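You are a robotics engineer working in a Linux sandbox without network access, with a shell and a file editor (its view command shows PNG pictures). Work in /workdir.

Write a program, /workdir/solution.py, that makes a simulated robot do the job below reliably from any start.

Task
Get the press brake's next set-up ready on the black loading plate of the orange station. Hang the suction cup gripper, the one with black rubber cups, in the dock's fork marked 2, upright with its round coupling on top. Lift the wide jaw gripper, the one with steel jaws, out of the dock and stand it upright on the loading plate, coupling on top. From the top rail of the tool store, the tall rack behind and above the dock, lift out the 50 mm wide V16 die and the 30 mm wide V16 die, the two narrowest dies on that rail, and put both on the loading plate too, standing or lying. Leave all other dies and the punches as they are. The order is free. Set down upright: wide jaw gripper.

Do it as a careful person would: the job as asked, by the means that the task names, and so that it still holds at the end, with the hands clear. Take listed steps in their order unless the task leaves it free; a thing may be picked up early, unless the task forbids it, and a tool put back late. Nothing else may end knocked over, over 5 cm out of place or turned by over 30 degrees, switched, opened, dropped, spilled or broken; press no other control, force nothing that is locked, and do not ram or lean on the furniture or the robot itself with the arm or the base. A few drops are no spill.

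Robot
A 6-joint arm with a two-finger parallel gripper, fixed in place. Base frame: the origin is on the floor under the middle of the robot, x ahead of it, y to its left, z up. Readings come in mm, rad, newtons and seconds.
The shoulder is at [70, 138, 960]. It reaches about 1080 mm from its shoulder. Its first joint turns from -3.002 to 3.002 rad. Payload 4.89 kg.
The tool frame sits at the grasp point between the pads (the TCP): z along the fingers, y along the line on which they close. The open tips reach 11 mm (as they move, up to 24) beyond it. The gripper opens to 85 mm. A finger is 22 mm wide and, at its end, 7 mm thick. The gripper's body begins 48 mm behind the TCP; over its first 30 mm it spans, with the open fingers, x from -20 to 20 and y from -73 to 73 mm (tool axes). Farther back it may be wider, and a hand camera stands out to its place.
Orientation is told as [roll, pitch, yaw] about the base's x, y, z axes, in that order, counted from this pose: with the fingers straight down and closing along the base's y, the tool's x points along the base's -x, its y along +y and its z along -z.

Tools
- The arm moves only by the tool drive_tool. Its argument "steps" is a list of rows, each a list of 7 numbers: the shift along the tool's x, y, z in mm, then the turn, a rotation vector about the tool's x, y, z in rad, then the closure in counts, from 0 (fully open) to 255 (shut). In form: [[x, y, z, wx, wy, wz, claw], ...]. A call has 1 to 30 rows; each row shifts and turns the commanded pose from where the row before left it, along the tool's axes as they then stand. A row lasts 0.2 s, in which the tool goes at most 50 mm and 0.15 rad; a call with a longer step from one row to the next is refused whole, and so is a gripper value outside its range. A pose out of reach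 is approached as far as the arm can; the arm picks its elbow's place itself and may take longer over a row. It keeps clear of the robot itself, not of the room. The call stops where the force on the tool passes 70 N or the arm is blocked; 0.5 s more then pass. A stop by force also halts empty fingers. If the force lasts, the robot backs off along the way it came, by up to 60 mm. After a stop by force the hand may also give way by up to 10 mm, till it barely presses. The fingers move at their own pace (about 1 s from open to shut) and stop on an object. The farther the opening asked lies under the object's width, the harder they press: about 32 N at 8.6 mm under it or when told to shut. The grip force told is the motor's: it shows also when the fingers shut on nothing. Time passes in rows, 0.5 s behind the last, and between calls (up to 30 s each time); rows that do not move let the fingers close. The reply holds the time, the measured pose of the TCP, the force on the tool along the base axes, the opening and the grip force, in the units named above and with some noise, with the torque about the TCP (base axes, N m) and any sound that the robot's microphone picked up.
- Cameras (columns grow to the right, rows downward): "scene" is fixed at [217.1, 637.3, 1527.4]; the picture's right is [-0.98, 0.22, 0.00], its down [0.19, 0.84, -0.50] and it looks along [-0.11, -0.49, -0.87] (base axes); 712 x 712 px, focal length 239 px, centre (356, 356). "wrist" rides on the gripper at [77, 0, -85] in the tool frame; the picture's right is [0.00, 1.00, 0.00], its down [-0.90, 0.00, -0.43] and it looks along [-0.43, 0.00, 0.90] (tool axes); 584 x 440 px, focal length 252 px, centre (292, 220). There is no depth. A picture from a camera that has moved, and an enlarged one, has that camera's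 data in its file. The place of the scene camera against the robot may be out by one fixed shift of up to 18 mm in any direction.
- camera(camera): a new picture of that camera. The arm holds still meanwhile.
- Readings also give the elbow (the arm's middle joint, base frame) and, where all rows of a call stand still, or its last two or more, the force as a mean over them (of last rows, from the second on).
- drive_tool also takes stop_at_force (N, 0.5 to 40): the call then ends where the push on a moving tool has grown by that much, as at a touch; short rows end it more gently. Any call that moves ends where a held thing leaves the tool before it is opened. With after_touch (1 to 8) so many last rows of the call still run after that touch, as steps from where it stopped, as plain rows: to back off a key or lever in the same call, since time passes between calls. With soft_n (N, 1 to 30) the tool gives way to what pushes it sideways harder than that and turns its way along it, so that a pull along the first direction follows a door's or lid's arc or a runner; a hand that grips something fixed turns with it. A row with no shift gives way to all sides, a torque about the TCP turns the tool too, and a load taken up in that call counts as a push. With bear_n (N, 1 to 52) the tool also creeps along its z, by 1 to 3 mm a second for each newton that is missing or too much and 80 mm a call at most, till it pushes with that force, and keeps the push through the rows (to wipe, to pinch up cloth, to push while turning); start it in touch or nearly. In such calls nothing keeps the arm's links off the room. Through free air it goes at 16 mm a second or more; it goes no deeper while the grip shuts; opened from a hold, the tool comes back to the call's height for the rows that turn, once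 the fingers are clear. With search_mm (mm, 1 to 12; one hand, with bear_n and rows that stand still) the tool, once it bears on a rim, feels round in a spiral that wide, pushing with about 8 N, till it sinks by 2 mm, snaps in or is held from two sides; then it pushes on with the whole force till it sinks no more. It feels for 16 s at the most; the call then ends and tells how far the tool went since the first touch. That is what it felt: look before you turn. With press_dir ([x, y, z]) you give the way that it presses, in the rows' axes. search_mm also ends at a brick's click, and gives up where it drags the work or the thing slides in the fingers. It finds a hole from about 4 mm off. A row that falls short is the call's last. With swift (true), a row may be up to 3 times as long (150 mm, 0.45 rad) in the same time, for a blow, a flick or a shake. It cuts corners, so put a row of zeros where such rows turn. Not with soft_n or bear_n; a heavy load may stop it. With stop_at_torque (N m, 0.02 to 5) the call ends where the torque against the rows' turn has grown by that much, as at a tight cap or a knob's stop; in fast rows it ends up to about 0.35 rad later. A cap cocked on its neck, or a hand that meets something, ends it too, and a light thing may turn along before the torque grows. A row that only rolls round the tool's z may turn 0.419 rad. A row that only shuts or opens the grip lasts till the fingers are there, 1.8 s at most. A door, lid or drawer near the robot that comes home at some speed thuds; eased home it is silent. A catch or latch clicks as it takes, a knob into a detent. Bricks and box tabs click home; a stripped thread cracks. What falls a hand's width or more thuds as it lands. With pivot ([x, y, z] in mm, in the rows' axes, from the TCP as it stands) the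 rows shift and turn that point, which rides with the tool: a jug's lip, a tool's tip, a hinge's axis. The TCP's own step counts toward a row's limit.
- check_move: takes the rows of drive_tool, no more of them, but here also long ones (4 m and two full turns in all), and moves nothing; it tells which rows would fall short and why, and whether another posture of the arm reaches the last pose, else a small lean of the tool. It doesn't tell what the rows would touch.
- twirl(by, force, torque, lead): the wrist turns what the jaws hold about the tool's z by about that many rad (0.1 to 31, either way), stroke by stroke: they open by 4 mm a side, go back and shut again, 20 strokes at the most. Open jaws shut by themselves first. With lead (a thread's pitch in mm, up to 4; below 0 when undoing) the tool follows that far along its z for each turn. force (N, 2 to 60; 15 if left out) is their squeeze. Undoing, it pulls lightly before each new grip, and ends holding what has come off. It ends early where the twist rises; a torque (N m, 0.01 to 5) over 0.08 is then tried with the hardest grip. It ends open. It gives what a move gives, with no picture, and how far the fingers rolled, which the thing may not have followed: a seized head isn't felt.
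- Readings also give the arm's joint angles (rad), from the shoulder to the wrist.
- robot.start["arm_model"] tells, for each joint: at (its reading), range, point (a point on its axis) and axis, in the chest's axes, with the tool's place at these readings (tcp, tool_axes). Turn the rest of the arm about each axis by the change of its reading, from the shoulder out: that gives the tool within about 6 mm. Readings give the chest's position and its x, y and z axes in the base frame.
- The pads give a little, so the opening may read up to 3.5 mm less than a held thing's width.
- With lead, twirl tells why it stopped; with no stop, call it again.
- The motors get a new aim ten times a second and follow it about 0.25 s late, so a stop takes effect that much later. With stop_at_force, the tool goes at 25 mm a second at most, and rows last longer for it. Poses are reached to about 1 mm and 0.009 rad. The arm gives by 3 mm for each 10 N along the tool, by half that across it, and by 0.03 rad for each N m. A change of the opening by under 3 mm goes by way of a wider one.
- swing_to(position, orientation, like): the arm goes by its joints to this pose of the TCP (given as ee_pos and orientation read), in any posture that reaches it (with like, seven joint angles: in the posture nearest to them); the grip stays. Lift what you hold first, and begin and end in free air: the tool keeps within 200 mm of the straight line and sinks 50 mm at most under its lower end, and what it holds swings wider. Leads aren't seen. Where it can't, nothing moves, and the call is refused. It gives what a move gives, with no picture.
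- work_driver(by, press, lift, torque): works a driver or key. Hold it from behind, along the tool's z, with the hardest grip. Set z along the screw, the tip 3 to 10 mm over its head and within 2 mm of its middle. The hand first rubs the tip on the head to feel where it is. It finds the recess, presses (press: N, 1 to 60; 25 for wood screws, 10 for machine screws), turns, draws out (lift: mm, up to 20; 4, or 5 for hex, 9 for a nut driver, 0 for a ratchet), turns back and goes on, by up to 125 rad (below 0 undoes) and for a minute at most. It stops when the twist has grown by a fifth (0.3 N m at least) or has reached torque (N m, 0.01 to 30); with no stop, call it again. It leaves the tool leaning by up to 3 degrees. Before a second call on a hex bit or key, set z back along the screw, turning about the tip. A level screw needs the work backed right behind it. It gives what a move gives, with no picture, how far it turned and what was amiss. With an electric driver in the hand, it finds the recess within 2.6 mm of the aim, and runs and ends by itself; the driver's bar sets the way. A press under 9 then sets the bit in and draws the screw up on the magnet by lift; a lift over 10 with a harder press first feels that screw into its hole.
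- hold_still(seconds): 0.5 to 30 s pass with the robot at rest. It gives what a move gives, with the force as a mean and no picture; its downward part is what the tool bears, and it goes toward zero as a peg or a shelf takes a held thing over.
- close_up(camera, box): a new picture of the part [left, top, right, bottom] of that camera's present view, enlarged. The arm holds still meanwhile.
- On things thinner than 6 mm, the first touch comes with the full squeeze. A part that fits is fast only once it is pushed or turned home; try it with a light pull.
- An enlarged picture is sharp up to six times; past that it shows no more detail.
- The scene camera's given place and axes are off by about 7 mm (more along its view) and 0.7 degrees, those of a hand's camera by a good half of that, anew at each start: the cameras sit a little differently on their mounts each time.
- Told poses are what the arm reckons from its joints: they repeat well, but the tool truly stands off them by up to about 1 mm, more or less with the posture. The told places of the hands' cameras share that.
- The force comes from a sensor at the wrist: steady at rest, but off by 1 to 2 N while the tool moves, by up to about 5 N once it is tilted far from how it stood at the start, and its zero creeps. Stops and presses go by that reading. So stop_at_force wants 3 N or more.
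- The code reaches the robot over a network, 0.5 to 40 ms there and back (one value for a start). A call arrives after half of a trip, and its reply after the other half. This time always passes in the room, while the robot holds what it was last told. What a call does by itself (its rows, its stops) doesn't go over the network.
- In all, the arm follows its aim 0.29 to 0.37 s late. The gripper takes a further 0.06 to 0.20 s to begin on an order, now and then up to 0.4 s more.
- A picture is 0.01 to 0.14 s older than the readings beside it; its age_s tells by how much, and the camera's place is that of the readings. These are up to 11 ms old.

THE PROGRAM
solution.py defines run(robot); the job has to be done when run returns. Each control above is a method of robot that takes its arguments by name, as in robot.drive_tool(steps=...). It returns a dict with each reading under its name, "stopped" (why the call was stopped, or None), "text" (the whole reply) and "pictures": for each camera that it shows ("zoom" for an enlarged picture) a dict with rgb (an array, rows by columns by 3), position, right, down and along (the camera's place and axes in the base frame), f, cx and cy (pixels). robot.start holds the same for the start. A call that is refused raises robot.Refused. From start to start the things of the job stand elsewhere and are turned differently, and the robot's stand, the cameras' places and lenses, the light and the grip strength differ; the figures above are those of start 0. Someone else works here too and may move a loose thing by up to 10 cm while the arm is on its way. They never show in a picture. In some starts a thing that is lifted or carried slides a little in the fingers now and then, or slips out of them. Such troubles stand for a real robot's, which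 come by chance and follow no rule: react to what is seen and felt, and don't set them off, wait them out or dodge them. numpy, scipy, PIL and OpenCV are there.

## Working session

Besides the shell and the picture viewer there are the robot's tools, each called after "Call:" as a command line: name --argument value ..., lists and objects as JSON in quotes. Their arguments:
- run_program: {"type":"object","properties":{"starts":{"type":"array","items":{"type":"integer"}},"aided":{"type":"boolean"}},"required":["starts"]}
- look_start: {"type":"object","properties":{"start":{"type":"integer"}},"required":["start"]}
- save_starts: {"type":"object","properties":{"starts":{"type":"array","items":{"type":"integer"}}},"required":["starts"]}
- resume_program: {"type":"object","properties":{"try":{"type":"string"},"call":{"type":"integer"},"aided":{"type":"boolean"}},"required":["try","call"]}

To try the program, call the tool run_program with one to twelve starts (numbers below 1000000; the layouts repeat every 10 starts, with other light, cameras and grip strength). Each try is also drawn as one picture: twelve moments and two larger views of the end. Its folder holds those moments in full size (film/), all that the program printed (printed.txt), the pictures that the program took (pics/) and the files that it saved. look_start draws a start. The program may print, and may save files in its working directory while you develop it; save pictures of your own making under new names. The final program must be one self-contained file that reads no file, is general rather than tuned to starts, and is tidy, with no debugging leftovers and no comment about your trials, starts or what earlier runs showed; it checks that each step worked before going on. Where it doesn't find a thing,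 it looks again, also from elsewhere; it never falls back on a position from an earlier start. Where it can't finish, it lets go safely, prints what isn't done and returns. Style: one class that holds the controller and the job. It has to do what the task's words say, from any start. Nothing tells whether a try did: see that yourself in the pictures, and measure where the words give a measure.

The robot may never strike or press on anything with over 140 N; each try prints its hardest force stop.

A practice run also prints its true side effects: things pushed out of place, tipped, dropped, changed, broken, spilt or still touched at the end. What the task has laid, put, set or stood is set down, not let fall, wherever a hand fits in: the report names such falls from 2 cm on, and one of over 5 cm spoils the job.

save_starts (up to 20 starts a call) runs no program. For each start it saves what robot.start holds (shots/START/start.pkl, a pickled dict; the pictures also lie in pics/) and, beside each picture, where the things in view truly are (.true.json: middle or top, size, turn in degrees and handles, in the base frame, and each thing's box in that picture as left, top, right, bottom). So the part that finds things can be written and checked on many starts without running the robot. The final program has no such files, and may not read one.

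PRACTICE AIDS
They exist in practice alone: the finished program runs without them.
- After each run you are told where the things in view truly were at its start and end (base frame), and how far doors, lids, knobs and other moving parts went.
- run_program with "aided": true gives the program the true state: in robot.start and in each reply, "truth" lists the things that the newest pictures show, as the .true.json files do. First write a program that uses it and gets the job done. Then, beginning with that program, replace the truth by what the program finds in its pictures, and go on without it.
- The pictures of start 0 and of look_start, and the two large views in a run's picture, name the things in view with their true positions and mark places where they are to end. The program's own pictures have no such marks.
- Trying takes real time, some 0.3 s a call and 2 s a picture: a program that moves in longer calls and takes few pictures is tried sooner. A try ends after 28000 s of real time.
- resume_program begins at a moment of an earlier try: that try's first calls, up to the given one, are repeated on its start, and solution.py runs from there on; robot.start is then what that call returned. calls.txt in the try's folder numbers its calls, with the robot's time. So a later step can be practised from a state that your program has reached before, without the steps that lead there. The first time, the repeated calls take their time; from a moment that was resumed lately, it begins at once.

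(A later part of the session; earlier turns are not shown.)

```bash
cd /workdir; ls; ls dev; wc -l dev/core.py dev/tail.py; sed -n 1,340p dev/core.py
```

```text
ba.py
ba2.py
ba3.py
boxes.py
cal.py
cc.py
cellinfo.py
dev
geo.py
ik4.py
loc.py
mast.py
mkres.py
mont.py
pics
runs
shots
solution.py
start0
t.py
v
core.py
e1.py
e2.py
e3.py
e4.py
e5.py
e6.py
e7.py
lib.py
tail.py
x1.py
  663 dev/core.py
   34 dev/tail.py
  697 total
"""Make the press brake's next set-up ready on the loading plate.

The station, the dock and the tool store form one rigid cell. The program finds it by the plate's
screws and the label of fork 2, and plans in its frame: the origin is on the floor under the middle
of the plate's loading area, y runs from the tool store to the station, z up. Every loose thing is
measured in a picture just before it is gripped. Lengths are in mm, forces in N.
"""
import cv2
import numpy as np
from scipy import ndimage
from scipy.optimize import least_squares
from scipy.spatial import cKDTree
from scipy.spatial.transform import Rotation

X, Y, Z = np.eye(3)

# The arm: first joint, link lengths, joint ranges, and the tool's axes at zero orientation.
SHOULDER = np.array([60.0, 0.0, 960.0])
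UPPER_ARM, FOREARM, SIDE_OFFSET, WRIST_LINK, HAND = 425.0, 392.0, 134.0, 100.0, 242.0
JOINT_RANGE = np.array([[-2.96, 2.96], [-1.65, 1.95], [0.04, 2.86], [-1.15, 4.76], [-2.96, 2.96], [-3.05, 3.05]])
TOOL_AT_ZERO = np.diag([-1.0, 1.0, -1.0])

# The loading plate and the white screws in it.
PLATE_Z = 800.0
PLATE_MIDDLE = np.array([25.0, 0.0, PLATE_Z])
SCREWS = np.array([(x, y, PLATE_Z - 1) for x, y in [
    (-67.4, -105.0), (-4.2, -105.0), (58.9, -105.0), (101.0, -103.9), (144.0, -102.9),
    (-67.3, -38.9), (-4.2, -38.8), (50.9, -38.8), (88.9, -36.8), (131.0, -35.8),
    (-67.3, 24.3), (-1.3, 24.3), (55.8, 24.3), (-64.3, 67.4), (3.7, 64.3), (55.7, 64.4), (7.7, 101.4), (57.8, 101.4),
    (113.0, 29.3), (113.0, 50.3), (113.0, 71.3), (113.0, 92.4), (133.0, 29.3), (133.0, 50.3), (133.0, 71.3), (133.0, 92.4)]])

# The dock: the label of fork 2, its strokes, and a hanging gripper's flange relative to that label.
LABEL = np.array([-306.0, -783.5, 800.0])
DIGIT_TWO = np.array([(8.5, -10.5), (3.1, -15.5), (-5.9, -14.2), (-8.0, -6.8), (-4.0, -2.3), (10.5, 12.4), (-9.0, 12.8)])
LABEL_TO_SEAT = np.array([0.0, 91.5, -10.0])
FINGER_ROOM = 11.0  # this far before its seat, a finger fits behind a hanging flange

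# A gripper's coupling. Its place is the middle of the flange's upper face.
FLANGE_WIDTH, FLANGE_THICKNESS, FLANGE_HEIGHT = 68.0, 12.0, 122.0
FLANGE_RADIUS, BOSS_RADIUS, BOSS_HEIGHT = 33.3, 15.7, 12.0
RIM_GRIP, DEEP_GRIP = 10.0, 22.0  # how far the fingertips reach under the flange's upper face

# The dies on the top rail.
DIE_FACE_Y, DIE_TOP_Z, DIE_LENGTH, DIE_THICKNESS = -1026.0, 1495.0, 160.0, 28.0
DIE_SECTION = (-520.0, -200.0)
DIE_GRIP_Z, DIE_LIFT_Z, RACK_FRONT_Y = 1420.0, 1460.0, -900.0
FINGER_GAP = 18.0


class SetupJob:
    """The arm's controller, its vision and the job."""

    def __init__(self, robot):
        self.robot = robot
        self.reading = robot.start
        self.origin, self.axes = np.zeros(3), np.eye(3)  # the cell in the base frame
        self.mount = np.zeros(6)  # the wrist camera's turn and shift from its told pose
        self.aim = self.measured_pose()  # the commanded pose in the base frame
        self.claw = 0
        self.sightings = []
        self.seat = None
        lens = robot.start["pictures"]["wrist"]
        position, tool = self.aim
        self.lens = lens
        self.lens_position = tool.T @ (lens["position"] - position)
        self.lens_axes = tool.T @ np.column_stack([lens["right"], lens["down"], lens["along"]])

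    # ---------------------------------------------------------------- geometry

    @staticmethod
    def turn(axis, angle):
        return Rotation.from_rotvec(axis * angle).as_matrix()

    def tool_down(self, heading, lean=0.0):
        """Fingers down and the camera's side toward heading, leaning away from it (degrees)."""
        return self.turn(Z, np.radians(heading - 180)) @ self.turn(Y, np.radians(-lean)) @ TOOL_AT_ZERO

    def tool_level(self, yaw=0.0):
        """Fingers toward the tool store, turned by yaw degrees, with the camera underneath."""
        return self.turn(Z, np.radians(yaw)) @ np.column_stack([-Z, X, -Y])

    @staticmethod
    def tip_reach(opening):
        """How far the fingertips stand beyond the TCP at this opening."""
        return np.sqrt(57.15 ** 2 - (opening / 2 - 5) ** 2) - 32.95

    def arm_pose(self, q):
        pitch = q[1] + q[2] - q[3]
        wrist = [UPPER_ARM * np.sin(q[1]) + FOREARM * np.sin(q[1] + q[2]) + WRIST_LINK * np.cos(pitch), SIDE_OFFSET,
                 UPPER_ARM * np.cos(q[1]) + FOREARM * np.cos(q[1] + q[2]) - WRIST_LINK * np.sin(pitch)]
        tool = Rotation.from_euler("ZYX", [q[0], pitch, np.pi / 2 - q[4]]).as_matrix() @ TOOL_AT_ZERO @ self.turn(Z, q[5])
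        return SHOULDER + self.turn(Z, q[0]) @ wrist + HAND * tool[:, 2], tool

    def arm_joints(self, position, tool):
        """The elbow-up joint angles for a pose in the base frame."""
        wrist = position - HAND * tool[:, 2] - SHOULDER
        reach = np.sqrt(max(wrist[0] ** 2 + wrist[1] ** 2 - SIDE_OFFSET ** 2, 0.0))
        pan = np.arctan2(wrist[1], wrist[0]) - np.arctan2(SIDE_OFFSET, reach)
        pitch, side, roll = Rotation.from_matrix(self.turn(Z, -pan) @ tool @ TOOL_AT_ZERO).as_euler("YXZ")
        out, up = reach - WRIST_LINK * np.cos(pitch), wrist[2] + WRIST_LINK * np.sin(pitch)
        bend = (out ** 2 + up ** 2 - UPPER_ARM ** 2 - FOREARM ** 2) / (2 * UPPER_ARM * FOREARM)
        elbow = np.arccos(np.clip(bend, -1, 1))
        lift = np.arctan2(out, up) - np.arctan2(FOREARM * np.sin(elbow), UPPER_ARM + FOREARM * np.cos(elbow))
        q = np.array([pan, lift, elbow, (lift + elbow - pitch + 1.3) % (2 * np.pi) - 1.3, np.pi / 2 - side, -roll])
        if reach == 0 or (q < JOINT_RANGE[:, 0]).any() or (q > JOINT_RANGE[:, 1]).any():
            raise RuntimeError("a pose is out of the arm's reach")
        return q

    # ---------------------------------------------------------------- motion

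    def measured_pose(self):
        turned = Rotation.from_euler("xyz", self.reading["orientation"]).as_matrix()
        return np.array(self.reading["ee_pos"], float), turned @ TOOL_AT_ZERO

    def to_base(self, position, tool):
        return self.origin + self.axes @ np.asarray(position, float), self.axes @ tool

    @property
    def position(self):
        return self.axes.T @ (self.measured_pose()[0] - self.origin)

    @property
    def tool(self):
        return self.axes.T @ self.aim[1]

    def follow(self, poses, **options):
        """Drive through poses in the base frame. Returns whether the robot stopped on the way."""
        for first in range(0, len(poses), 30):
            path = [self.aim] + poses[first:first + 30]
            rows = [[*map(float, a[1].T @ (b[0] - a[0])), *map(float, Rotation.from_matrix(a[1].T @ b[1]).as_rotvec()), self.claw]
                    for a, b in zip(path, path[1:])]
            self.reading = self.robot.drive_tool(steps=rows, **options)
            if self.reading["stopped"]:
                position, tool = self.measured_pose()
                self.aim = position, path[0][1] if np.allclose(path[0][1], path[-1][1], atol=1e-3) else tool
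                return True
            self.aim = path[-1]
        return False

    def glide(self, pose_at, step):
        """Follow pose_at(0..1) with a soft start and end. Returns whether the robot stopped on the way."""
        samples = [pose_at(s) for s in np.linspace(0, 1, 21)]
        rows = max(max(np.linalg.norm(b[0] - a[0]) / step, Rotation.from_matrix(a[1].T @ b[1]).magnitude() / 0.135)
                   for a, b in zip(samples, samples[1:])) * 20
        count = int(np.ceil(rows)) + 3
        speed = np.minimum(1, np.minimum(np.arange(1, count + 1), np.arange(count, 0, -1)) / 3)
        return self.follow([pose_at(s) for s in np.cumsum(speed) / speed.sum()] + [pose_at(1.0)])

    def straight_path(self, goal):
        position, tool = self.aim
        rotation = Rotation.from_matrix(tool.T @ goal[1]).as_rotvec()
        return lambda s: (position + s * (goal[0] - position), tool @ self.turn(rotation, s))

    def joint_path(self, goal):
        first, last = self.arm_joints(*self.aim), self.arm_joints(*goal)
        return lambda s: self.arm_pose(first + s * (last - first))

    def move(self, position, tool=None, step=45.0, sweep=False):
        """Go through free air to a pose in the cell, in a line or by the joints, and make sure of the arrival."""
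        goal = self.to_base(position, self.tool if tool is None else tool)
        path = self.joint_path if sweep else self.straight_path
        for _ in range(3):
            if self.glide(path(goal), step):
                raise RuntimeError(f"a move was stopped: {self.reading['stopped']}")
            reached, turned = self.measured_pose()
            miss, skew = np.linalg.norm(reached - goal[0]), Rotation.from_matrix(turned.T @ goal[1]).magnitude()
            if miss < 1.5 and skew < 0.02:
                return
            self.aim = reached, goal[1] if skew < 0.02 else turned
        if miss > 4 or skew > 0.04:
            raise RuntimeError("the arm fell short of a pose")

    def feel(self, position, force, step=5.0):
        """Go slowly in a line to a position in the cell. Returns whether something was touched on the way."""
        goal = self.to_base(position, self.tool)
        path, count = self.straight_path(goal), int(np.linalg.norm(goal[0] - self.aim[0]) / step) + 1
        return self.follow([path(s) for s in np.linspace(0, 1, count + 1)[1:]], stop_at_force=force)

    def rest(self, rows=3):
        self.follow([self.aim] * rows)

    def set_opening(self, opening):
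        self.claw = int(np.interp(opening, [0, 8.7, 31.2, 58.5, 75.6, 85], [255, 230, 160, 80, 30, 0]))
        self.rest()

    def holds(self, width):
        return self.claw == 255 and width - 5 < self.reading["gripper_width"] < width + 2.5

    def rise(self, height):
        if self.position[2] < height - 2:
            self.move([*self.position[:2], height])

    # ---------------------------------------------------------------- pictures

    @staticmethod
    def make_view(picture, camera):
        axes = np.column_stack([picture["right"], picture["down"], picture["along"]])
        return dict(picture, camera=camera, position=np.array(picture["position"], float), axes=axes)

    def look(self, camera="wrist"):
        return self.make_view(self.robot.camera(camera=camera)["pictures"][camera], camera)

    def close_up(self, view, pixels):
        """An enlarged picture of the part of a camera's present view that holds these pixels."""
        size = np.array(view["rgb"].shape[1::-1])
        low = np.clip(pixels.min(0), 0, size - 60)
        high = np.clip(pixels.max(0), low + 60, size)
        reply = self.robot.close_up(camera=view["camera"], box=[int(v) for v in (*low, *high)])
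        return self.make_view(reply["pictures"]["zoom"], view["camera"])

    def look_at(self, middle, half):
        """An enlarged wrist picture of the box round a point of the cell."""
        position, tool = self.measured_pose()
        view = dict(self.lens, camera="wrist", position=position + tool @ self.lens_position, axes=tool @ self.lens_axes)
        corners = np.array(np.meshgrid([-1, 1], [-1, 1], [-1, 1])).reshape(3, -1).T
        return self.close_up(view, self.project(view, middle + corners * half))

    def view_from(self, target, distance, tool):
        """Bring the wrist camera to a distance from a point of the cell, with that point in the picture's middle."""
        self.move(target - tool @ (self.lens_position + distance * self.lens_axes[:, 2]), tool, sweep=True)

    def camera_pose(self, view):
        """A picture's place and axes in the cell."""
        mount = self.mount if view["camera"] == "wrist" else np.zeros(6)
        position = view["position"] + view["axes"] @ mount[3:]
        return self.axes.T @ (position - self.origin), self.axes.T @ view["axes"] @ self.turn(mount[:3], 1.0)

    def project(self, view, points):
        position, axes = self.camera_pose(view)
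        seen = (np.asarray(points, float) - position) @ axes
        return view["f"] * seen[..., :2] / np.maximum(seen[..., 2:], 1e-3) + [view["cx"], view["cy"]]

    def on_level(self, view, pixels, height):
        """Where the rays through these pixels meet a level plane."""
        position, axes = self.camera_pose(view)
        flat = (pixels - [view["cx"], view["cy"]]) / view["f"]
        rays = flat @ axes[:, :2].T + axes[:, 2]
        return position + rays * (height - position[2]) / np.minimum(rays[..., 2:], -1e-3)

    def flatten(self, view, middle, half, pitch, axes=(X, Y)):
        """The picture as it lies on a plane of the cell, and each of its pixels' place there."""
        across, down = (np.arange(-int(h / pitch), int(h / pitch) + 1) * pitch for h in np.broadcast_to(half, 2))
        places = middle + across[None, :, None] * axes[0] + down[:, None, None] * axes[1]
        pixels = np.clip(self.project(view, places) - 0.5, -1e4, 1e4).astype(np.float32)
        image = cv2.remap(view["rgb"], pixels[..., 0], pixels[..., 1], cv2.INTER_LINEAR, borderMode=cv2.BORDER_REPLICATE)
        return image.astype(np.float32), places

    @staticmethod
    def polar(radius, pitch):
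        """Distance and bearing of the cells of a square filter."""
        reach = int(radius / pitch) + 2
        y, x = np.mgrid[-reach:reach + 1, -reach:reach + 1] * pitch
        return np.hypot(x, y).astype(np.float32), np.arctan2(y, x).astype(np.float32)

    # ---------------------------------------------------------------- finding things

    def find_screws(self, view, middle, half, pitch, contrast):
        """The places of white rings on a dark ground at the plate's level."""
        image, places = self.flatten(view, np.array([*middle[:2], SCREWS[0, 2]]), half, pitch)
        white, bright = image.min(2), image.max(2)
        radius, bearing = self.polar(10.5, pitch)
        ring, ground = [], []
        for angle in np.arange(6) * np.pi / 3:
            sector = np.cos(bearing - angle) > 0.86
            for results, source, inner, outer in ((ring, white, 3.2, 6.2), (ground, bright, 8.3, 10.5)):
                weights = (sector & (radius >= inner) & (radius <= outer)).astype(np.float32)
                results.append(cv2.filter2D(source, -1, weights / weights.sum()))
        light, dark = np.min(ring, 0), np.max(ground, 0)
        score = (light - dark) / (np.mean(ring, 0) + 20)
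        found = []
        for row, column in np.argwhere((score > contrast) & (score == ndimage.maximum_filter(score, int(10 / pitch)))):
            spot = np.array([column, row], float)
            for _ in range(3):
                patch = cv2.getRectSubPix(white, radius.shape, tuple(spot))
                cover = np.clip(2 * (patch - dark[row, column]) / (light - dark)[row, column] - 0.5, 0, 1)
                cover = np.where(radius < 4.5, 1, cover) * (radius < 9)
                spot += np.array(ndimage.center_of_mass(cover))[::-1] - radius.shape[0] // 2
            found.append(places[0, 0] + pitch * np.array([*spot, 0]))
        return np.reshape(found, (-1, 3))

    def match_screws(self, found):
        """Lay the plate's screw pattern over the places found: its turn, its shift and the matched pairs, or None."""
        if len(found) < 11:
            return None
        best = (0, None, None)
        for angle in np.radians(np.arange(0, 360, 1.5)):
            shifts = (found[:, None] - SCREWS @ self.turn(Z, angle).T).reshape(-1, 3)
            votes = cKDTree(shifts).query_ball_point(shifts, 6.0, return_length=True)
            if votes.max() > best[0]:
                best = (votes.max(), angle, shifts[votes.argmax()])
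        _, angle, shift = best
        for _ in range(3):
            distance, screws = cKDTree(SCREWS @ self.turn(Z, angle).T + shift).query(found)
            near = distance < 7
            seen, known = found[near], SCREWS[screws[near]]
            spread = (known - known.mean(0)).T @ (seen - seen.mean(0))
            angle = np.arctan2(spread[0, 1] - spread[1, 0], spread[0, 0] + spread[1, 1])
            shift = seen.mean(0) - self.turn(Z, angle) @ known.mean(0)
        return (angle, shift, seen, known) if len(seen) >= 11 else None

    def adopt_plate(self, view, middle, half):
        """Search a picture for the plate and, if it is there, move the cell's frame onto it."""
        match = self.match_screws(self.find_screws(view, middle, half, 1.0, 0.15))
        if match:
            self.origin = self.origin + self.axes @ match[1]
            self.axes = self.axes @ self.turn(Z, match[0])
        return match is not None

    def search_station(self, view):
        """Enlarge the orange parts of a picture that lie within reach, till one shows the plate."""
        red, green, blue = cv2.blur(view["rgb"], (3, 3)).astype(float).transpose(2, 0, 1)
        pixels = np.argwhere((red > 60) & (red > 1.4 * green) & (red > 1.8 * blue))[::3, ::-1] + 0.5
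        places = self.on_level(view, pixels, PLATE_Z)
        places = places[np.linalg.norm(self.origin + places @ self.axes.T - SHOULDER, axis=1) < 1150]
        for _ in range(3):
            if len(places) < 20:
                break
            crowds = cKDTree(places).query_ball_point(places[::len(places) // 200 + 1], 170)
            middle = places[max(crowds, key=len)].mean(0)
            rim = middle + 400 * np.array([self.turn(Z, angle) @ X for angle in np.arange(12) * np.pi / 6])
            if self.adopt_plate(view, middle, 450) or self.adopt_plate(self.close_up(view, self.project(view, rim)), middle, 450):
                return True
            places = places[np.linalg.norm(places - middle, axis=1) > 200]
        return False

    def find_label(self, view):
        """Where the picture shows the digit 2 on the dock, or None."""
        pitch = 0.25
        image, places = self.flatten(view, LABEL, 50, pitch)
        digit = np.zeros((177, 145), np.uint8)
        strokes = np.round(DIGIT_TWO / pitch + [72, 88]).astype(np.int32)
        cv2.polylines(digit, [strokes], False, 255, int(5.6 / pitch), cv2.LINE_AA)
        _, score, _, corner = cv2.minMaxLoc(cv2.matchTemplate(image.min(2), digit.astype(np.float32), cv2.TM_CCOEFF_NORMED))
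        return places[corner[1] + 88, corner[0] + 72] if score > 0.75 else None

    def circle_score(self, view, middle, half, radius, pitch):
        """For each place on a level plane: how much of a circle round it runs along edges."""
        margin = int(radius / pitch) + 3
        image, places = self.flatten(view, middle, np.asarray(half) + (margin + 1e-6) * pitch, pitch)
        smooth = cv2.GaussianBlur(np.log(image.mean(2) + 12), (0, 0), 1.0)
```

```bash
cd /workdir; sed -n 340,720p dev/core.py; cat dev/tail.py
```

```text
        smooth = cv2.GaussianBlur(np.log(image.mean(2) + 12), (0, 0), 1.0)
        gx, gy = cv2.Sobel(smooth, -1, 1, 0) / 8, cv2.Sobel(smooth, -1, 0, 1) / 8
        slope = np.hypot(gx, gy) + 1e-6
        weight = np.minimum(slope / 0.03, 1) / slope ** 2
        distance, bearing = self.polar(radius, pitch)
        ring = np.exp(-((distance - radius) / pitch) ** 2 / 2)
        ring /= ring.sum()
        score = (cv2.filter2D((gx * gx - gy * gy) * weight, -1, ring * np.cos(2 * bearing))
                 + cv2.filter2D(2 * gx * gy * weight, -1, ring * np.sin(2 * bearing)))
        return score[margin:-margin, margin:-margin], places[margin:-margin, margin:-margin]

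    def find_coupling(self, views, middle, half, rises=(0.0,), pitch=0.5):
        """The place of an upright gripper's coupling near middle, at one of these rises above it, or None."""
        best, place = 0.0, None
        for rise in rises:
            total = 0
            for view in views:
                boss, _ = self.circle_score(view, middle + (rise + BOSS_HEIGHT) * Z, half, BOSS_RADIUS, pitch)
                flange, places = self.circle_score(view, middle + rise * Z, half, FLANGE_RADIUS, pitch)
                total = total + (flange + boss) / (2 * len(views))
            if total.max() > best:
                best, place = total.max(), places[np.unravel_index(total.argmax(), total.shape)]
        self.note("coupling", best, place)
        return place if best > 0.4 else None

    def find_dies(self, view):
        """The left and right x of each die's bright face on the top rail."""
        middle = np.array([np.mean(DIE_SECTION), DIE_FACE_Y, DIE_TOP_Z])
        bands = []
        for drop in (22, 90):
            image, places = self.flatten(view, middle - drop * Z, (np.ptp(DIE_SECTION) / 2, 8), 0.25, (X, Z))
            profile = np.median(image.mean(2), axis=0)
            lit = profile > np.maximum(0.5 * ndimage.maximum_filter1d(profile, 41), 0.25 * profile.max())
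            spans = [places[0, run[0], 0] for run in ndimage.find_objects(ndimage.label(lit)[0])]
            bands.append(np.array([(span[0], span[-1]) for span in spans if len(span) > 30]).reshape(-1, 2))
        dies = [(upper + lower) / 2 for upper in bands[0] for lower in bands[1] if np.abs(upper - lower).max() < 2.5]
        self.note("dies", np.round(dies, 1).tolist())
        return dies

    def note(self, *what):
        pass

    # ---------------------------------------------------------------- surveying the cell

    def locate_station(self):
        """Find the plate roughly: in the scene picture, else by looking round with the wrist camera."""
        if self.search_station(self.make_view(self.robot.start["pictures"]["scene"], "scene")):
            return
        self.rise(1230)
        joints = self.arm_joints(*self.aim)
        for roll in (0.0, 1.3, 2.6, -1.3, -2.6):
            self.move(*self.arm_pose(np.append(joints[:5], roll)), sweep=True)
            if self.search_station(self.look()):
                return
        if not self.search_station(self.look("scene")):
            raise RuntimeError("the loading plate was not found")

    def calibrate(self):
        """Fit the cell's pose and the wrist camera's mount to all landmarks seen so far."""
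        origin, axes = self.origin, self.axes

        def misfit(guess):
            self.mount, self.origin, self.axes = guess[:6], origin + guess[6:9], axes @ self.turn(Z, guess[9])
            parts = [guess[:3] / 0.007, guess[3:6] / 4, self.origin[2:]]
            for view, pixels, points, tolerance in self.sightings:
                scale = np.linalg.norm(points - self.camera_pose(view)[0], axis=1, keepdims=True) / view["f"]
                parts.append(((self.project(view, points) - pixels) * scale / tolerance).ravel())
            return np.concatenate(parts)

        fit = least_squares(misfit, np.append(self.mount, np.zeros(4)), loss="soft_l1", x_scale="jac")
        typical = np.median(np.abs(misfit(fit.x)))
        self.note("calibrated", typical, self.mount * [1e3, 1e3, 1e3, 1, 1, 1], self.origin, np.degrees(np.arctan2(self.axes[1, 0], self.axes[0, 0])))
        if typical > 3:
            raise RuntimeError("the pictures of the cell do not agree")

    def survey_plate(self):
        """Measure the plate and the wrist camera's mount from several sides."""
        self.rise(1150)
        for heading in (200, 270, 130):
            self.view_from(PLATE_MIDDLE, 480, self.tool_down(heading))
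            if self.adopt_plate(self.look_at(PLATE_MIDDLE, (230, 230, 0)), PLATE_MIDDLE, 280):
                break
        else:
            raise RuntimeError("the loading plate was not found from above")
        for heading, lean in ((120, -12), (180, 0), (280, 20), (240, -25), (320, 0), (90, 10), (200, -20)):
            self.view_from(PLATE_MIDDLE, 370, self.tool_down(heading, lean))
            view = self.look_at(PLATE_MIDDLE, (135, 135, 0))
            match = self.match_screws(self.find_screws(view, PLATE_MIDDLE, 165, 0.5, 0.4))
            if match and abs(match[0]) < 0.1:
                self.sightings.append((view, self.project(view, match[2]), match[3], 0.3))
            if len(self.sightings) == 4:
                break
        if len(self.sightings) < 3:
            raise RuntimeError("too few of the plate's screws were seen")
        self.calibrate()

    def survey_dock(self):
        """Find the fork marked 2 and check that it is free."""
        self.rise(1050)
        labels = []
        for heading, lean in ((90, 0), (180, -22), (135, -10), (45, 0)):
            self.view_from(LABEL + 45 * Y, 290, self.tool_down(heading, lean))
            view = self.look_at(LABEL + 45 * Y, (55, 95, 10))
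            place = self.find_label(view)
            if place is not None:
                labels.append((view, self.project(view, [place]), LABEL[None], 0.4))
            if len(labels) == 2:
                break
        else:
            raise RuntimeError("the fork marked 2 was not found")
        self.sightings += labels
        self.calibrate()
        view, pixels = labels[-1][:2]
        self.seat = self.on_level(view, pixels, LABEL[2])[0] + LABEL_TO_SEAT
        self.note("seat", self.seat, [self.on_level(v, p, LABEL[2])[0] for v, p, _, _ in labels])
        if self.find_coupling([view], self.seat, 20) is not None:
            raise RuntimeError("the fork marked 2 is taken")

    # ---------------------------------------------------------------- the grippers

    def over_coupling(self, place, depth):
        """The TCP's position at which the shut fingertips are this deep under a flange's upper face."""
        return place + (self.tip_reach(FLANGE_WIDTH) - depth) * Z

    def grip_coupling(self, place, depth, opening):
        """Look at a coupling from just above it, and grip its flange. Returns its place, or None."""
        self.set_opening(opening)
        for _ in range(3):
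            self.move(place + 60 * Z)
            seen = self.find_coupling([self.look_at(place, (50, 50, 0))], place, 15)
            if seen is None:
                return None
            place, moved = seen, np.linalg.norm(seen - place)
            if moved < 6:
                break
        self.move(place + 35 * Z)
        if not self.feel(self.over_coupling(place, depth), 6):
            self.set_opening(0)
            if self.holds(FLANGE_WIDTH):
                return place
        self.set_opening(opening)
        self.rise(place[2] + 60)
        return None

    def held_coupling(self):
        """The held flange's offset from the TCP, as the wrist camera shows it."""
        view = self.look_at(self.position - 4 * Z, (45, 45, 12))
        place = self.find_coupling([view], self.position, 12, np.arange(-16.0, 14.0))
        if place is None:
            raise RuntimeError("the gripper in the hand was not seen")
        self.note("held offset", place - self.position)
        return place - self.position

    def set_down(self, position):
        """Lower what is held till it rests, which is expected with the TCP at this position."""
        if not (self.feel(position + 4 * Z, 5) or self.feel(position - 8 * Z, 5, step=1.0)):
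            raise RuntimeError("the held thing found no support")
        self.note("set down", self.position - position)
        if self.position[2] > position[2] + 12:
            raise RuntimeError("the held thing met something on its way down")

    def shift_in_fork(self, place, goal):
        """Move a hanging gripper along its fork, holding the flange by its rim above the prongs."""
        place = self.grip_coupling(place, RIM_GRIP, 77)
        if place is None:
            raise RuntimeError("the hanging gripper could not be gripped")
        self.feel(self.over_coupling(place, RIM_GRIP) + 5 * Z, 35, step=2)
        self.feel(self.over_coupling(goal, RIM_GRIP) + 5 * Z, 10, step=2)
        self.set_down(self.over_coupling(goal, RIM_GRIP))
        self.set_opening(77)

    def hang_suction_gripper(self):
        standing = PLATE_MIDDLE + FLANGE_HEIGHT * Z
        for heading in (240, 300, 200, 270):
            self.rise(1050)
            self.view_from(standing, 280, self.tool_down(heading, -10))
            place = self.find_coupling([self.look_at(standing, (160, 160, 0))], standing, 140, pitch=0.8)
            if place is not None:
                self.move(place + 100 * Z, self.tool_down(240), sweep=True)
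                if self.grip_coupling(place, DEEP_GRIP, 85) is not None:
                    break
        else:
            raise RuntimeError("the suction cup gripper could not be picked up")
        self.feel(self.position + 25 * Z, 35)
        self.rise(1020)
        front = self.seat + 95 * Y
        self.move(front + 130 * Z, self.tool_down(180), sweep=True)
        self.move(front + 20 * Z)
        offset = self.held_coupling()
        parked = self.seat + FINGER_ROOM * Y
        self.move(front - 15 * Y + 6 * Z - offset)
        if self.feel(parked + 6 * Z - offset, 8):
            raise RuntimeError("the suction cup gripper did not go into the fork")
        self.set_down(parked - offset)
        self.set_opening(76)
        self.rise(parked[2] + 60)
        self.shift_in_fork(parked, self.seat)
        self.rise(self.seat[2] + 80)
        hung = self.find_coupling([self.look_at(self.seat, (50, 50, 0))], self.seat, 15)
        if hung is None or np.linalg.norm(hung - self.seat) > 8:
            raise RuntimeError("the suction cup gripper does not hang in its fork")
        self.set_opening(85)

    def fetch_wide_jaw_gripper(self):
        self.rise(1050)
        row = self.seat + 130 * X
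        self.view_from(row, 300, self.tool_down(160, -10))
        place = self.find_coupling([self.look_at(row, (110, 70, 0))], row, (70, 25), pitch=0.8)
        if place is None:
            raise RuntimeError("the wide jaw gripper was not found in the dock")
        self.move(place + 100 * Z, self.tool_down(180), sweep=True)
        parked = np.array([place[0], self.seat[1] + FINGER_ROOM, place[2]])
        self.shift_in_fork(place, parked)
        self.rise(parked[2] + 60)
        place = self.grip_coupling(parked, DEEP_GRIP, 76)
        if place is None:
            raise RuntimeError("the wide jaw gripper could not be gripped")
        lifted = self.over_coupling(place, DEEP_GRIP) + 5 * Z
        self.feel(lifted, 35, step=2)
        if self.feel(lifted + 80 * Y, 10):
            raise RuntimeError("the wide jaw gripper did not come out of its fork")
        self.move(self.position + 40 * Y + 60 * Z)
        self.rise(1020)
        goal = np.array([7.0, 78.0, PLATE_Z + FLANGE_HEIGHT])
        self.move(goal + 100 * Z, self.tool_down(270), sweep=True)
        self.move(goal + 50 * Z)
        offset = self.held_coupling()
        self.move(goal + 35 * Z - offset)
        self.set_down(goal - offset)
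        self.set_opening(85)
        self.move(self.position + 70 * Z, step=15)
        if self.find_coupling([self.look_at(goal, (50, 50, 0))], goal, 15) is None:
            raise RuntimeError("the wide jaw gripper does not stand on the plate")

    # ---------------------------------------------------------------- the dies

    def go_to_rack_hub(self):
        self.move([-330, -700, 1250], self.tool_down(95), sweep=True)

    def measure_die(self, width, near):
        """Look at the rail from before it. Returns the die's middle and the gaps to its left and right."""
        for x in (near, near + 35, near - 35):
            self.move([x, RACK_FRONT_Y, DIE_LIFT_Z], self.tool_level(), sweep=True)
            dies = self.find_dies(self.look_at([np.mean(DIE_SECTION), DIE_FACE_Y, DIE_TOP_Z - 60], (165, 0, 70)))
            for left, right in dies:
                if abs(right - left + 1 - width) < 3:
                    middle = (left + right) / 2
                    before = max([edge for _, edge in dies if edge < left], default=DIE_SECTION[0])
                    after = min([edge for edge, _ in dies if edge > right], default=DIE_SECTION[1])
                    return middle, middle - width / 2 - before, after - middle - width / 2
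        raise RuntimeError(f"the {width:.0f} mm die was not found on the top rail")

    def slide_die(self, edge, distance):
        """Hook a fingertip's corner into the joint at a die's right edge and draw the die to the left."""
        tool = self.tool_level(36)
        self.set_opening(75.6)
        corner = tool @ [0, 37.8, self.tip_reach(75.6)]
        start = np.array([edge + 4.5, DIE_FACE_Y, DIE_TOP_Z - 112]) - corner
        self.move(start + 70 * Y, tool)
        self.move(start + 10 * Y, step=20)
        if not self.feel(start - 8 * Y, 3, step=1.0):
            raise RuntimeError("the finger did not find the dies' face")
        self.note("touch", self.position + corner)
        along, press = tool.T @ -X, [float(v) for v in tool.T @ -Y]
        for stride in [0.0] + [0.2] * 3 + [0.5] * 10:
            rows = [[*map(float, stride * along), 0, 0, 0, self.claw]] * 20
            self.reading = self.robot.drive_tool(steps=rows if stride else rows[:5], bear_n=7, press_dir=press)
            self.note("slide", self.position + corner, self.axes.T @ self.reading["contact_force"], self.reading["stopped"])
            if self.reading["stopped"] or start[0] - self.position[0] > distance + 5:
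                break
        self.aim = self.measured_pose()[0], self.aim[1]
        self.feel(self.position + tool @ [0, 6, -6], 10)
        self.move(self.position + tool @ [0, 0, -20] + 5 * Y, step=10)
        self.move(self.position + 50 * Y)

    def fetch_die(self, width, spot):
        self.rise(1050)
        self.go_to_rack_hub()
        middle = np.mean(DIE_SECTION) - 30
        for _ in range(6):
            self.set_opening(85)
            middle, left, right = self.measure_die(width, middle)
            if right < FINGER_GAP:
                self.slide_die(middle + width / 2, FINGER_GAP + 6 - right)
                continue
            grasp = np.array([middle, DIE_FACE_Y - DIE_THICKNESS + 3 + self.tip_reach(width), DIE_GRIP_Z])
            self.set_opening(width + 9)
            self.move(grasp + 40 * Y)
            if not self.feel(grasp, 5):
                self.set_opening(0)
                if self.holds(width):
                    break
                self.set_opening(width + 9)
            self.move(self.position + 60 * Y, step=15)
        else:
            raise RuntimeError(f"the {width:.0f} mm die could not be gripped")
        self.feel([*grasp[:2], DIE_LIFT_Z], 35)
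        self.move([grasp[0], RACK_FRONT_Y, DIE_LIFT_Z], step=30)
        self.look()
        self.go_to_rack_hub()
        self.move([*spot, 1050], self.tool_down(270), sweep=True)
        self.move([*spot, PLATE_Z + 75])
        self.look()
        self.set_down(np.array([*spot, PLATE_Z + 3 + self.tip_reach(width)]))
        self.set_opening(width + 9)
        self.move(self.position + 50 * Z, step=15)
        self.rise(1050)
        self.set_opening(85)
        self.look_at(PLATE_MIDDLE, (135, 135, 0))

    def run(self):
        self.locate_station()
        self.survey_plate()
        self.survey_dock()
        self.hang_suction_gripper()
        self.fetch_die(30.0, (53.0, -24.0))
        self.fetch_die(50.0, (-48.0, -24.0))
        self.fetch_wide_jaw_gripper()
        self.rise(1150)
        self.look()


def run(robot):
    SetupJob(robot).run()


# ---- development wrapper
import pickle, traceback, time
np.set_printoptions(suppress=True, linewidth=200, precision=2)
class Dev(SetupJob):
    n = 0
    def note(self, *what):
        print('   ', *[np.round(w, 2) if isinstance(w, (float, np.floating, np.ndarray)) else w for w in what])
    def keep(self, v):
        Dev.n += 1
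        d = dict(v, origin=self.origin, cell=self.axes, mount=self.mount, tcp=self.position, tool=self.tool, width=self.reading['gripper_width'])
        pickle.dump(d, open('v%03d.pkl' % Dev.n, 'wb')); print('  pic', Dev.n, v['camera'], round(v['f']))
        return v
    def look(self, *a): return self.keep(super().look(*a))
    def close_up(self, *a): return self.keep(super().close_up(*a))
    def follow(self, poses, **o):
        import inspect
        st = super().follow(poses, **o); r = self.reading
        who = '/'.join(f.function for f in inspect.stack()[1:4] if f.function not in ('glide',))
        print('%6.1f %-42s' % (r['clock'], who), self.position.round(1), 'e', (self.axes.T @ (self.measured_pose()[0] - self.aim[0])).round(1), 'F', (self.axes.T @ r['contact_force']).round(1), 'T', (self.axes.T @ r['wrist_torque']).round(2), 'w', r['gripper_width'], r['grip_force'], (r['stopped'] or '')[:110], r.get('heard', ''))
        return st
def run(robot):
    job = Dev(robot)
    try:
        job.run()
    except Exception:
        print(traceback.format_exc()); print(job.reading['text'])
def held(job, word='sixteen'):
    r = job.robot.camera(camera='wrist'); job.keep(job.make_view(r['pictures']['wrist'], 'wrist'))
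    p, R = job.measured_pose()
    for t in r.get('truth', []):
        if word in t['name'] and 'centre' in t and np.linalg.norm(t['centre'] - p) < 50:
            print('   HELD', t['name'], t['size'], 'in tool', (R.T @ (t['centre'] - p)).round(1), 'yaw', t['yaw'], 'tilt', t['tilt'], {k: v for k, v in t.items() if k not in ('name', 'size', 'centre', 'yaw', 'tilt', 'box')})
```

```bash
cd /workdir; cat dev/x1.py; cat mkres.py; cat mast.py; cat ik4.py; ls runs | tail -30; cat mont.py
```

```text
def experiment(robot):
    j=resumed(robot,0); m=-388.5
    grasp=np.array([m,DIE_FACE_Y-DIE_THICKNESS+j.tip_reach(50),1419])
    j.set_opening(59); j.move(grasp+40*Y); j.feel(grasp,5); j.set_opening(0); held(j)
    piv=np.array([m-25,grasp[1],1357]); T=j.tool_level()
    def rolled(a,lift=0):
        R=j.turn(Y,-np.radians(a)); return j.to_base(piv+R@(grasp-piv)+lift*Z,R@T)
    if j.follow([rolled(a) for a in np.linspace(0,35,21)[1:]],stop_at_force=30): return
    held(j)
    if j.follow([rolled(35,h) for h in np.linspace(0,36,13)[1:]],stop_at_force=30): return
    held(j)
    j.move(j.position+130*Y,step=20); held(j)
    j.move([-380,-850,1430],j.turn(Y,-np.radians(80))@T,step=25); held(j); print(j.reading['joint angles'])
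    j.move([-330,-700,1300],j.turn(X,np.radians(45))@j.turn(Y,-np.radians(90))@T,step=25,sweep=True); held(j); print(j.reading['joint angles'])
    j.move([-48,-60,1100],j.turn(Y,-np.radians(45))@j.tool_down(90),step=25,sweep=True); held(j); print(j.reading['joint angles'])
    j.move([-48,-24,1000],j.tool_down(90),step=15,sweep=True); held(j)
    j.move([-48,-24,880],step=15); held(j)
    j.feel([-48,-24,810],20,step=2); held(j); j.set_opening(59); j.move([-48,-24,900],step=15); j.look()
"""mkres.py RUN VNUM script : builds solution.py for a resume experiment"""
import sys,pickle,json,numpy as np
run,v,script=sys.argv[1:4]
d=pickle.load(open(f'runs/{run}/v{int(v):03d}.pkl','rb'))
L=json.load(open(f'runs/{run}/pics/000_wrist.json'))
tool=d['cell']@d['tool']; tcp=d['origin']+d['cell']@d['tcp']
state=dict(origin=d['origin'].tolist(),axes=d['cell'].tolist(),mount=d['mount'].tolist(),f=L['f'],cx=L['cx'],cy=L['cy'])
src=open('dev/core.py').read()+open('dev/tail.py').read()+f'''
STATE={state!r}
def resumed(robot,claw):
    j=Dev.__new__(Dev); j.robot=robot; j.reading=robot.start
    pic=robot.camera(camera='wrist')['pictures']['wrist']
    class R: pass
    r=R(); r.start=dict(robot.start,pictures=dict(wrist=pic))
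    SetupJob.__init__(j,r); j.robot=robot
    j.origin,j.axes,j.mount=[np.array(STATE[k]) for k in ('origin','axes','mount')]
    j.claw=claw; j.seat=LABEL+LABEL_TO_SEAT
    return j
'''+open(script).read()+'''
def run(robot):
    try:
        experiment(robot)
    except Exception:
        print(traceback.format_exc())
'''
open('solution.py','w').write(src)
import numpy as np,sys
sys.path.insert(0,'dev')
from lib import B,Rz,Ry,Rx,R0,Rot
def caps(q):
    A=Rz(q[0]); S=np.array([60,0,960.]); ph=q[1]+q[2]-q[3]
    u=np.array([np.sin(q[1]),0,np.cos(q[1])]); f=np.array([np.sin(q[1]+q[2]),0,np.cos(q[1]+q[2])]); Y=np.array([0,1,0.])
    E=425*u; W1=E+392*f; l=np.array([np.cos(ph),0,-np.sin(ph)]); W2=W1+134*Y; W=W2+100*l
    t=(Ry(ph)@Rx(np.pi/2-q[4])@R0)[:,2]
    C={'upper':(138*Y,138*Y+400*u,50),'elbow':(E+27*Y,E+147*Y,55),'fore':(E+7*Y+10*f,E+7*Y+390*f,38),'w1a':(W1-33*Y,W1+107*Y,38),'w2':(W2-10*l,W2+110*l,40),'hand':(W-20*t,W+190*t,45)}
    return {k:(S+A@a,S+A@b,r) for k,(a,b,r) in C.items()}
def clear(q,m,top=1500,R=27):
    best=(1e9,None)
    for k,(a,b,r) in caps(q).items():
        P=a+np.linspace(0,1,40)[:,None]*(b-a)
        d=np.sqrt(((P[:,:2]-m)**2).sum(1)+np.maximum(P[:,2]-top,0)**2).min()-r-R
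        if d<best[0]: best=(d,k)
    return best
if __name__=='__main__':
    from geo import *
    for s,pt in ((5,(172,308)),(15,(194,348))):
        c=Cam(pickle.load(open(f'shots/{s}/start.pkl','rb'))['pictures']['scene'],np.zeros(3),np.eye(3)); print(c.hit(*pt,2,805).round())
    T={-0.6:[-1.75,-2.05],-0.3:[-1.39,-1.87,-1.93],-0.1:[-1.51,-2.05,-1.93],0.1:[-1.69,-2.05,-2.05,-1.93],0.3:[-1.81,-1.93,-1.93,-1.99],0.5:[-1.99]*4,0.7:[None,-2.05,-2.05,-2.05]}
    for m in ([-100,-200],[-80,-200],[-100,-170]):
        print(m)
        for q2,L in T.items():
            o=[]
            for q23,q1 in zip((0.9,1.5,2.0,2.5),L):
                if q1 is None: continue
                pitch=0 if q23>1.8 else -np.pi/2
                d,k=clear([q1+.03,q2,q23-q2,q23-pitch,np.pi/2,0],np.array(m)); o.append('%5.0f %-6s'%(d,k))
            print(q2,*o)
from mast import *
def ik(p,R,flip,back):
    W=p-242*R[:,2]-[60,0,960]; r2=W[0]**2+W[1]**2-134**2
    if r2<=0: return None
    r=np.sqrt(r2)*(-1 if back else 1); q1=np.arctan2(W[1],W[0])-np.arctan2(134,r); q1=(q1+np.pi)%(2*np.pi)-np.pi
    ph,a,c=Rot.from_matrix(Rz(-q1)@R@R0).as_euler('YXZ')
    q5=np.pi/2-a;q6=-c
    if flip: ph+=np.pi; q5=-q5; q6=(q6+2*np.pi)%(2*np.pi)-np.pi
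    x=r-100*np.cos(ph); z=W[2]+100*np.sin(ph)
    c3=(x*x+z*z-425**2-392**2)/(2*425*392)
    if abs(c3)>1: return None
    q3=np.arccos(c3); q2=np.arctan2(x,z)-np.arctan2(392*np.sin(q3),425+392*c3)
    q4=(q2+q3-ph+1.3)%(2*np.pi)-1.3
    q=np.array([q1,q2,q3,q4,q5,q6])
    return q if (q[:5]>B.LIM[:5,0]).all() and (q[:5]<B.LIM[:5,1]).all() else None
LV=np.column_stack([[0,0,-1.],[1,0,0],[0,-1,0]])
if __name__=='__main__':
    np.set_printoptions(precision=2,suppress=True)
    o=np.array([714.,-276,0]);C=Rz(-np.pi/4)
    for x in (-416,-355):
      for z in (1420,1475):
        for pitch in (-45,-30,0,20,40,50,60):
            for flip in (0,1):
                for back in (0,1):
                    q=ik(o+C@[x,-1036,z],C@Rx(np.radians(pitch))@LV,flip,back)
                    if q is not None:
                        d,k=clear(q,np.array([-100,-185]))
                        if d>-25: print(x,z,pitch,'flip',flip,'back',back,q,round(d),k)
011_start2
012_start2
013_start1
013_start2
014_start1
015_start2
016_start2
017_start2
018_start30
018_start31
018_start32
018_start33
018_start34
018_start35
018_start36
018_start37
018_start38
018_start39
019_start30
020_start30
021_start30
022_start30
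023_start31
024_start5
025_start5
026_start5
027_start5
028_start30
029_start30
030_start30
import sys,pickle,numpy as np
from PIL import Image,ImageDraw
def load(p):
    if p.endswith('.pkl'): return pickle.load(open(p,'rb'))['rgb']
    return np.array(Image.open(p).convert('RGB'))
def mont(out,paths,cols=2,g=0.6,sc=1.0):
    ims=[Image.fromarray((255*(load(p)/255.)**g).astype(np.uint8)) for p in paths]
    ims=[i.resize((int(i.width*sc),int(i.height*sc)),Image.LANCZOS) for i in ims]
    w=max(i.width for i in ims);h=max(i.height for i in ims)
    M=Image.new('RGB',(w*cols,h*((len(ims)+cols-1)//cols)))
    for k,(i,p) in enumerate(zip(ims,paths)):
        ImageDraw.Draw(i).text((3,3),'/'.join(p.split('/')[-3:]),fill=(255,255,0))
        M.paste(i,((k%cols)*w,(k//cols)*h))
    M.save(out)
if __name__=='__main__':
    mont(sys.argv[1],sys.argv[5:],int(sys.argv[2]),float(sys.argv[3]),float(sys.argv[4]))
```

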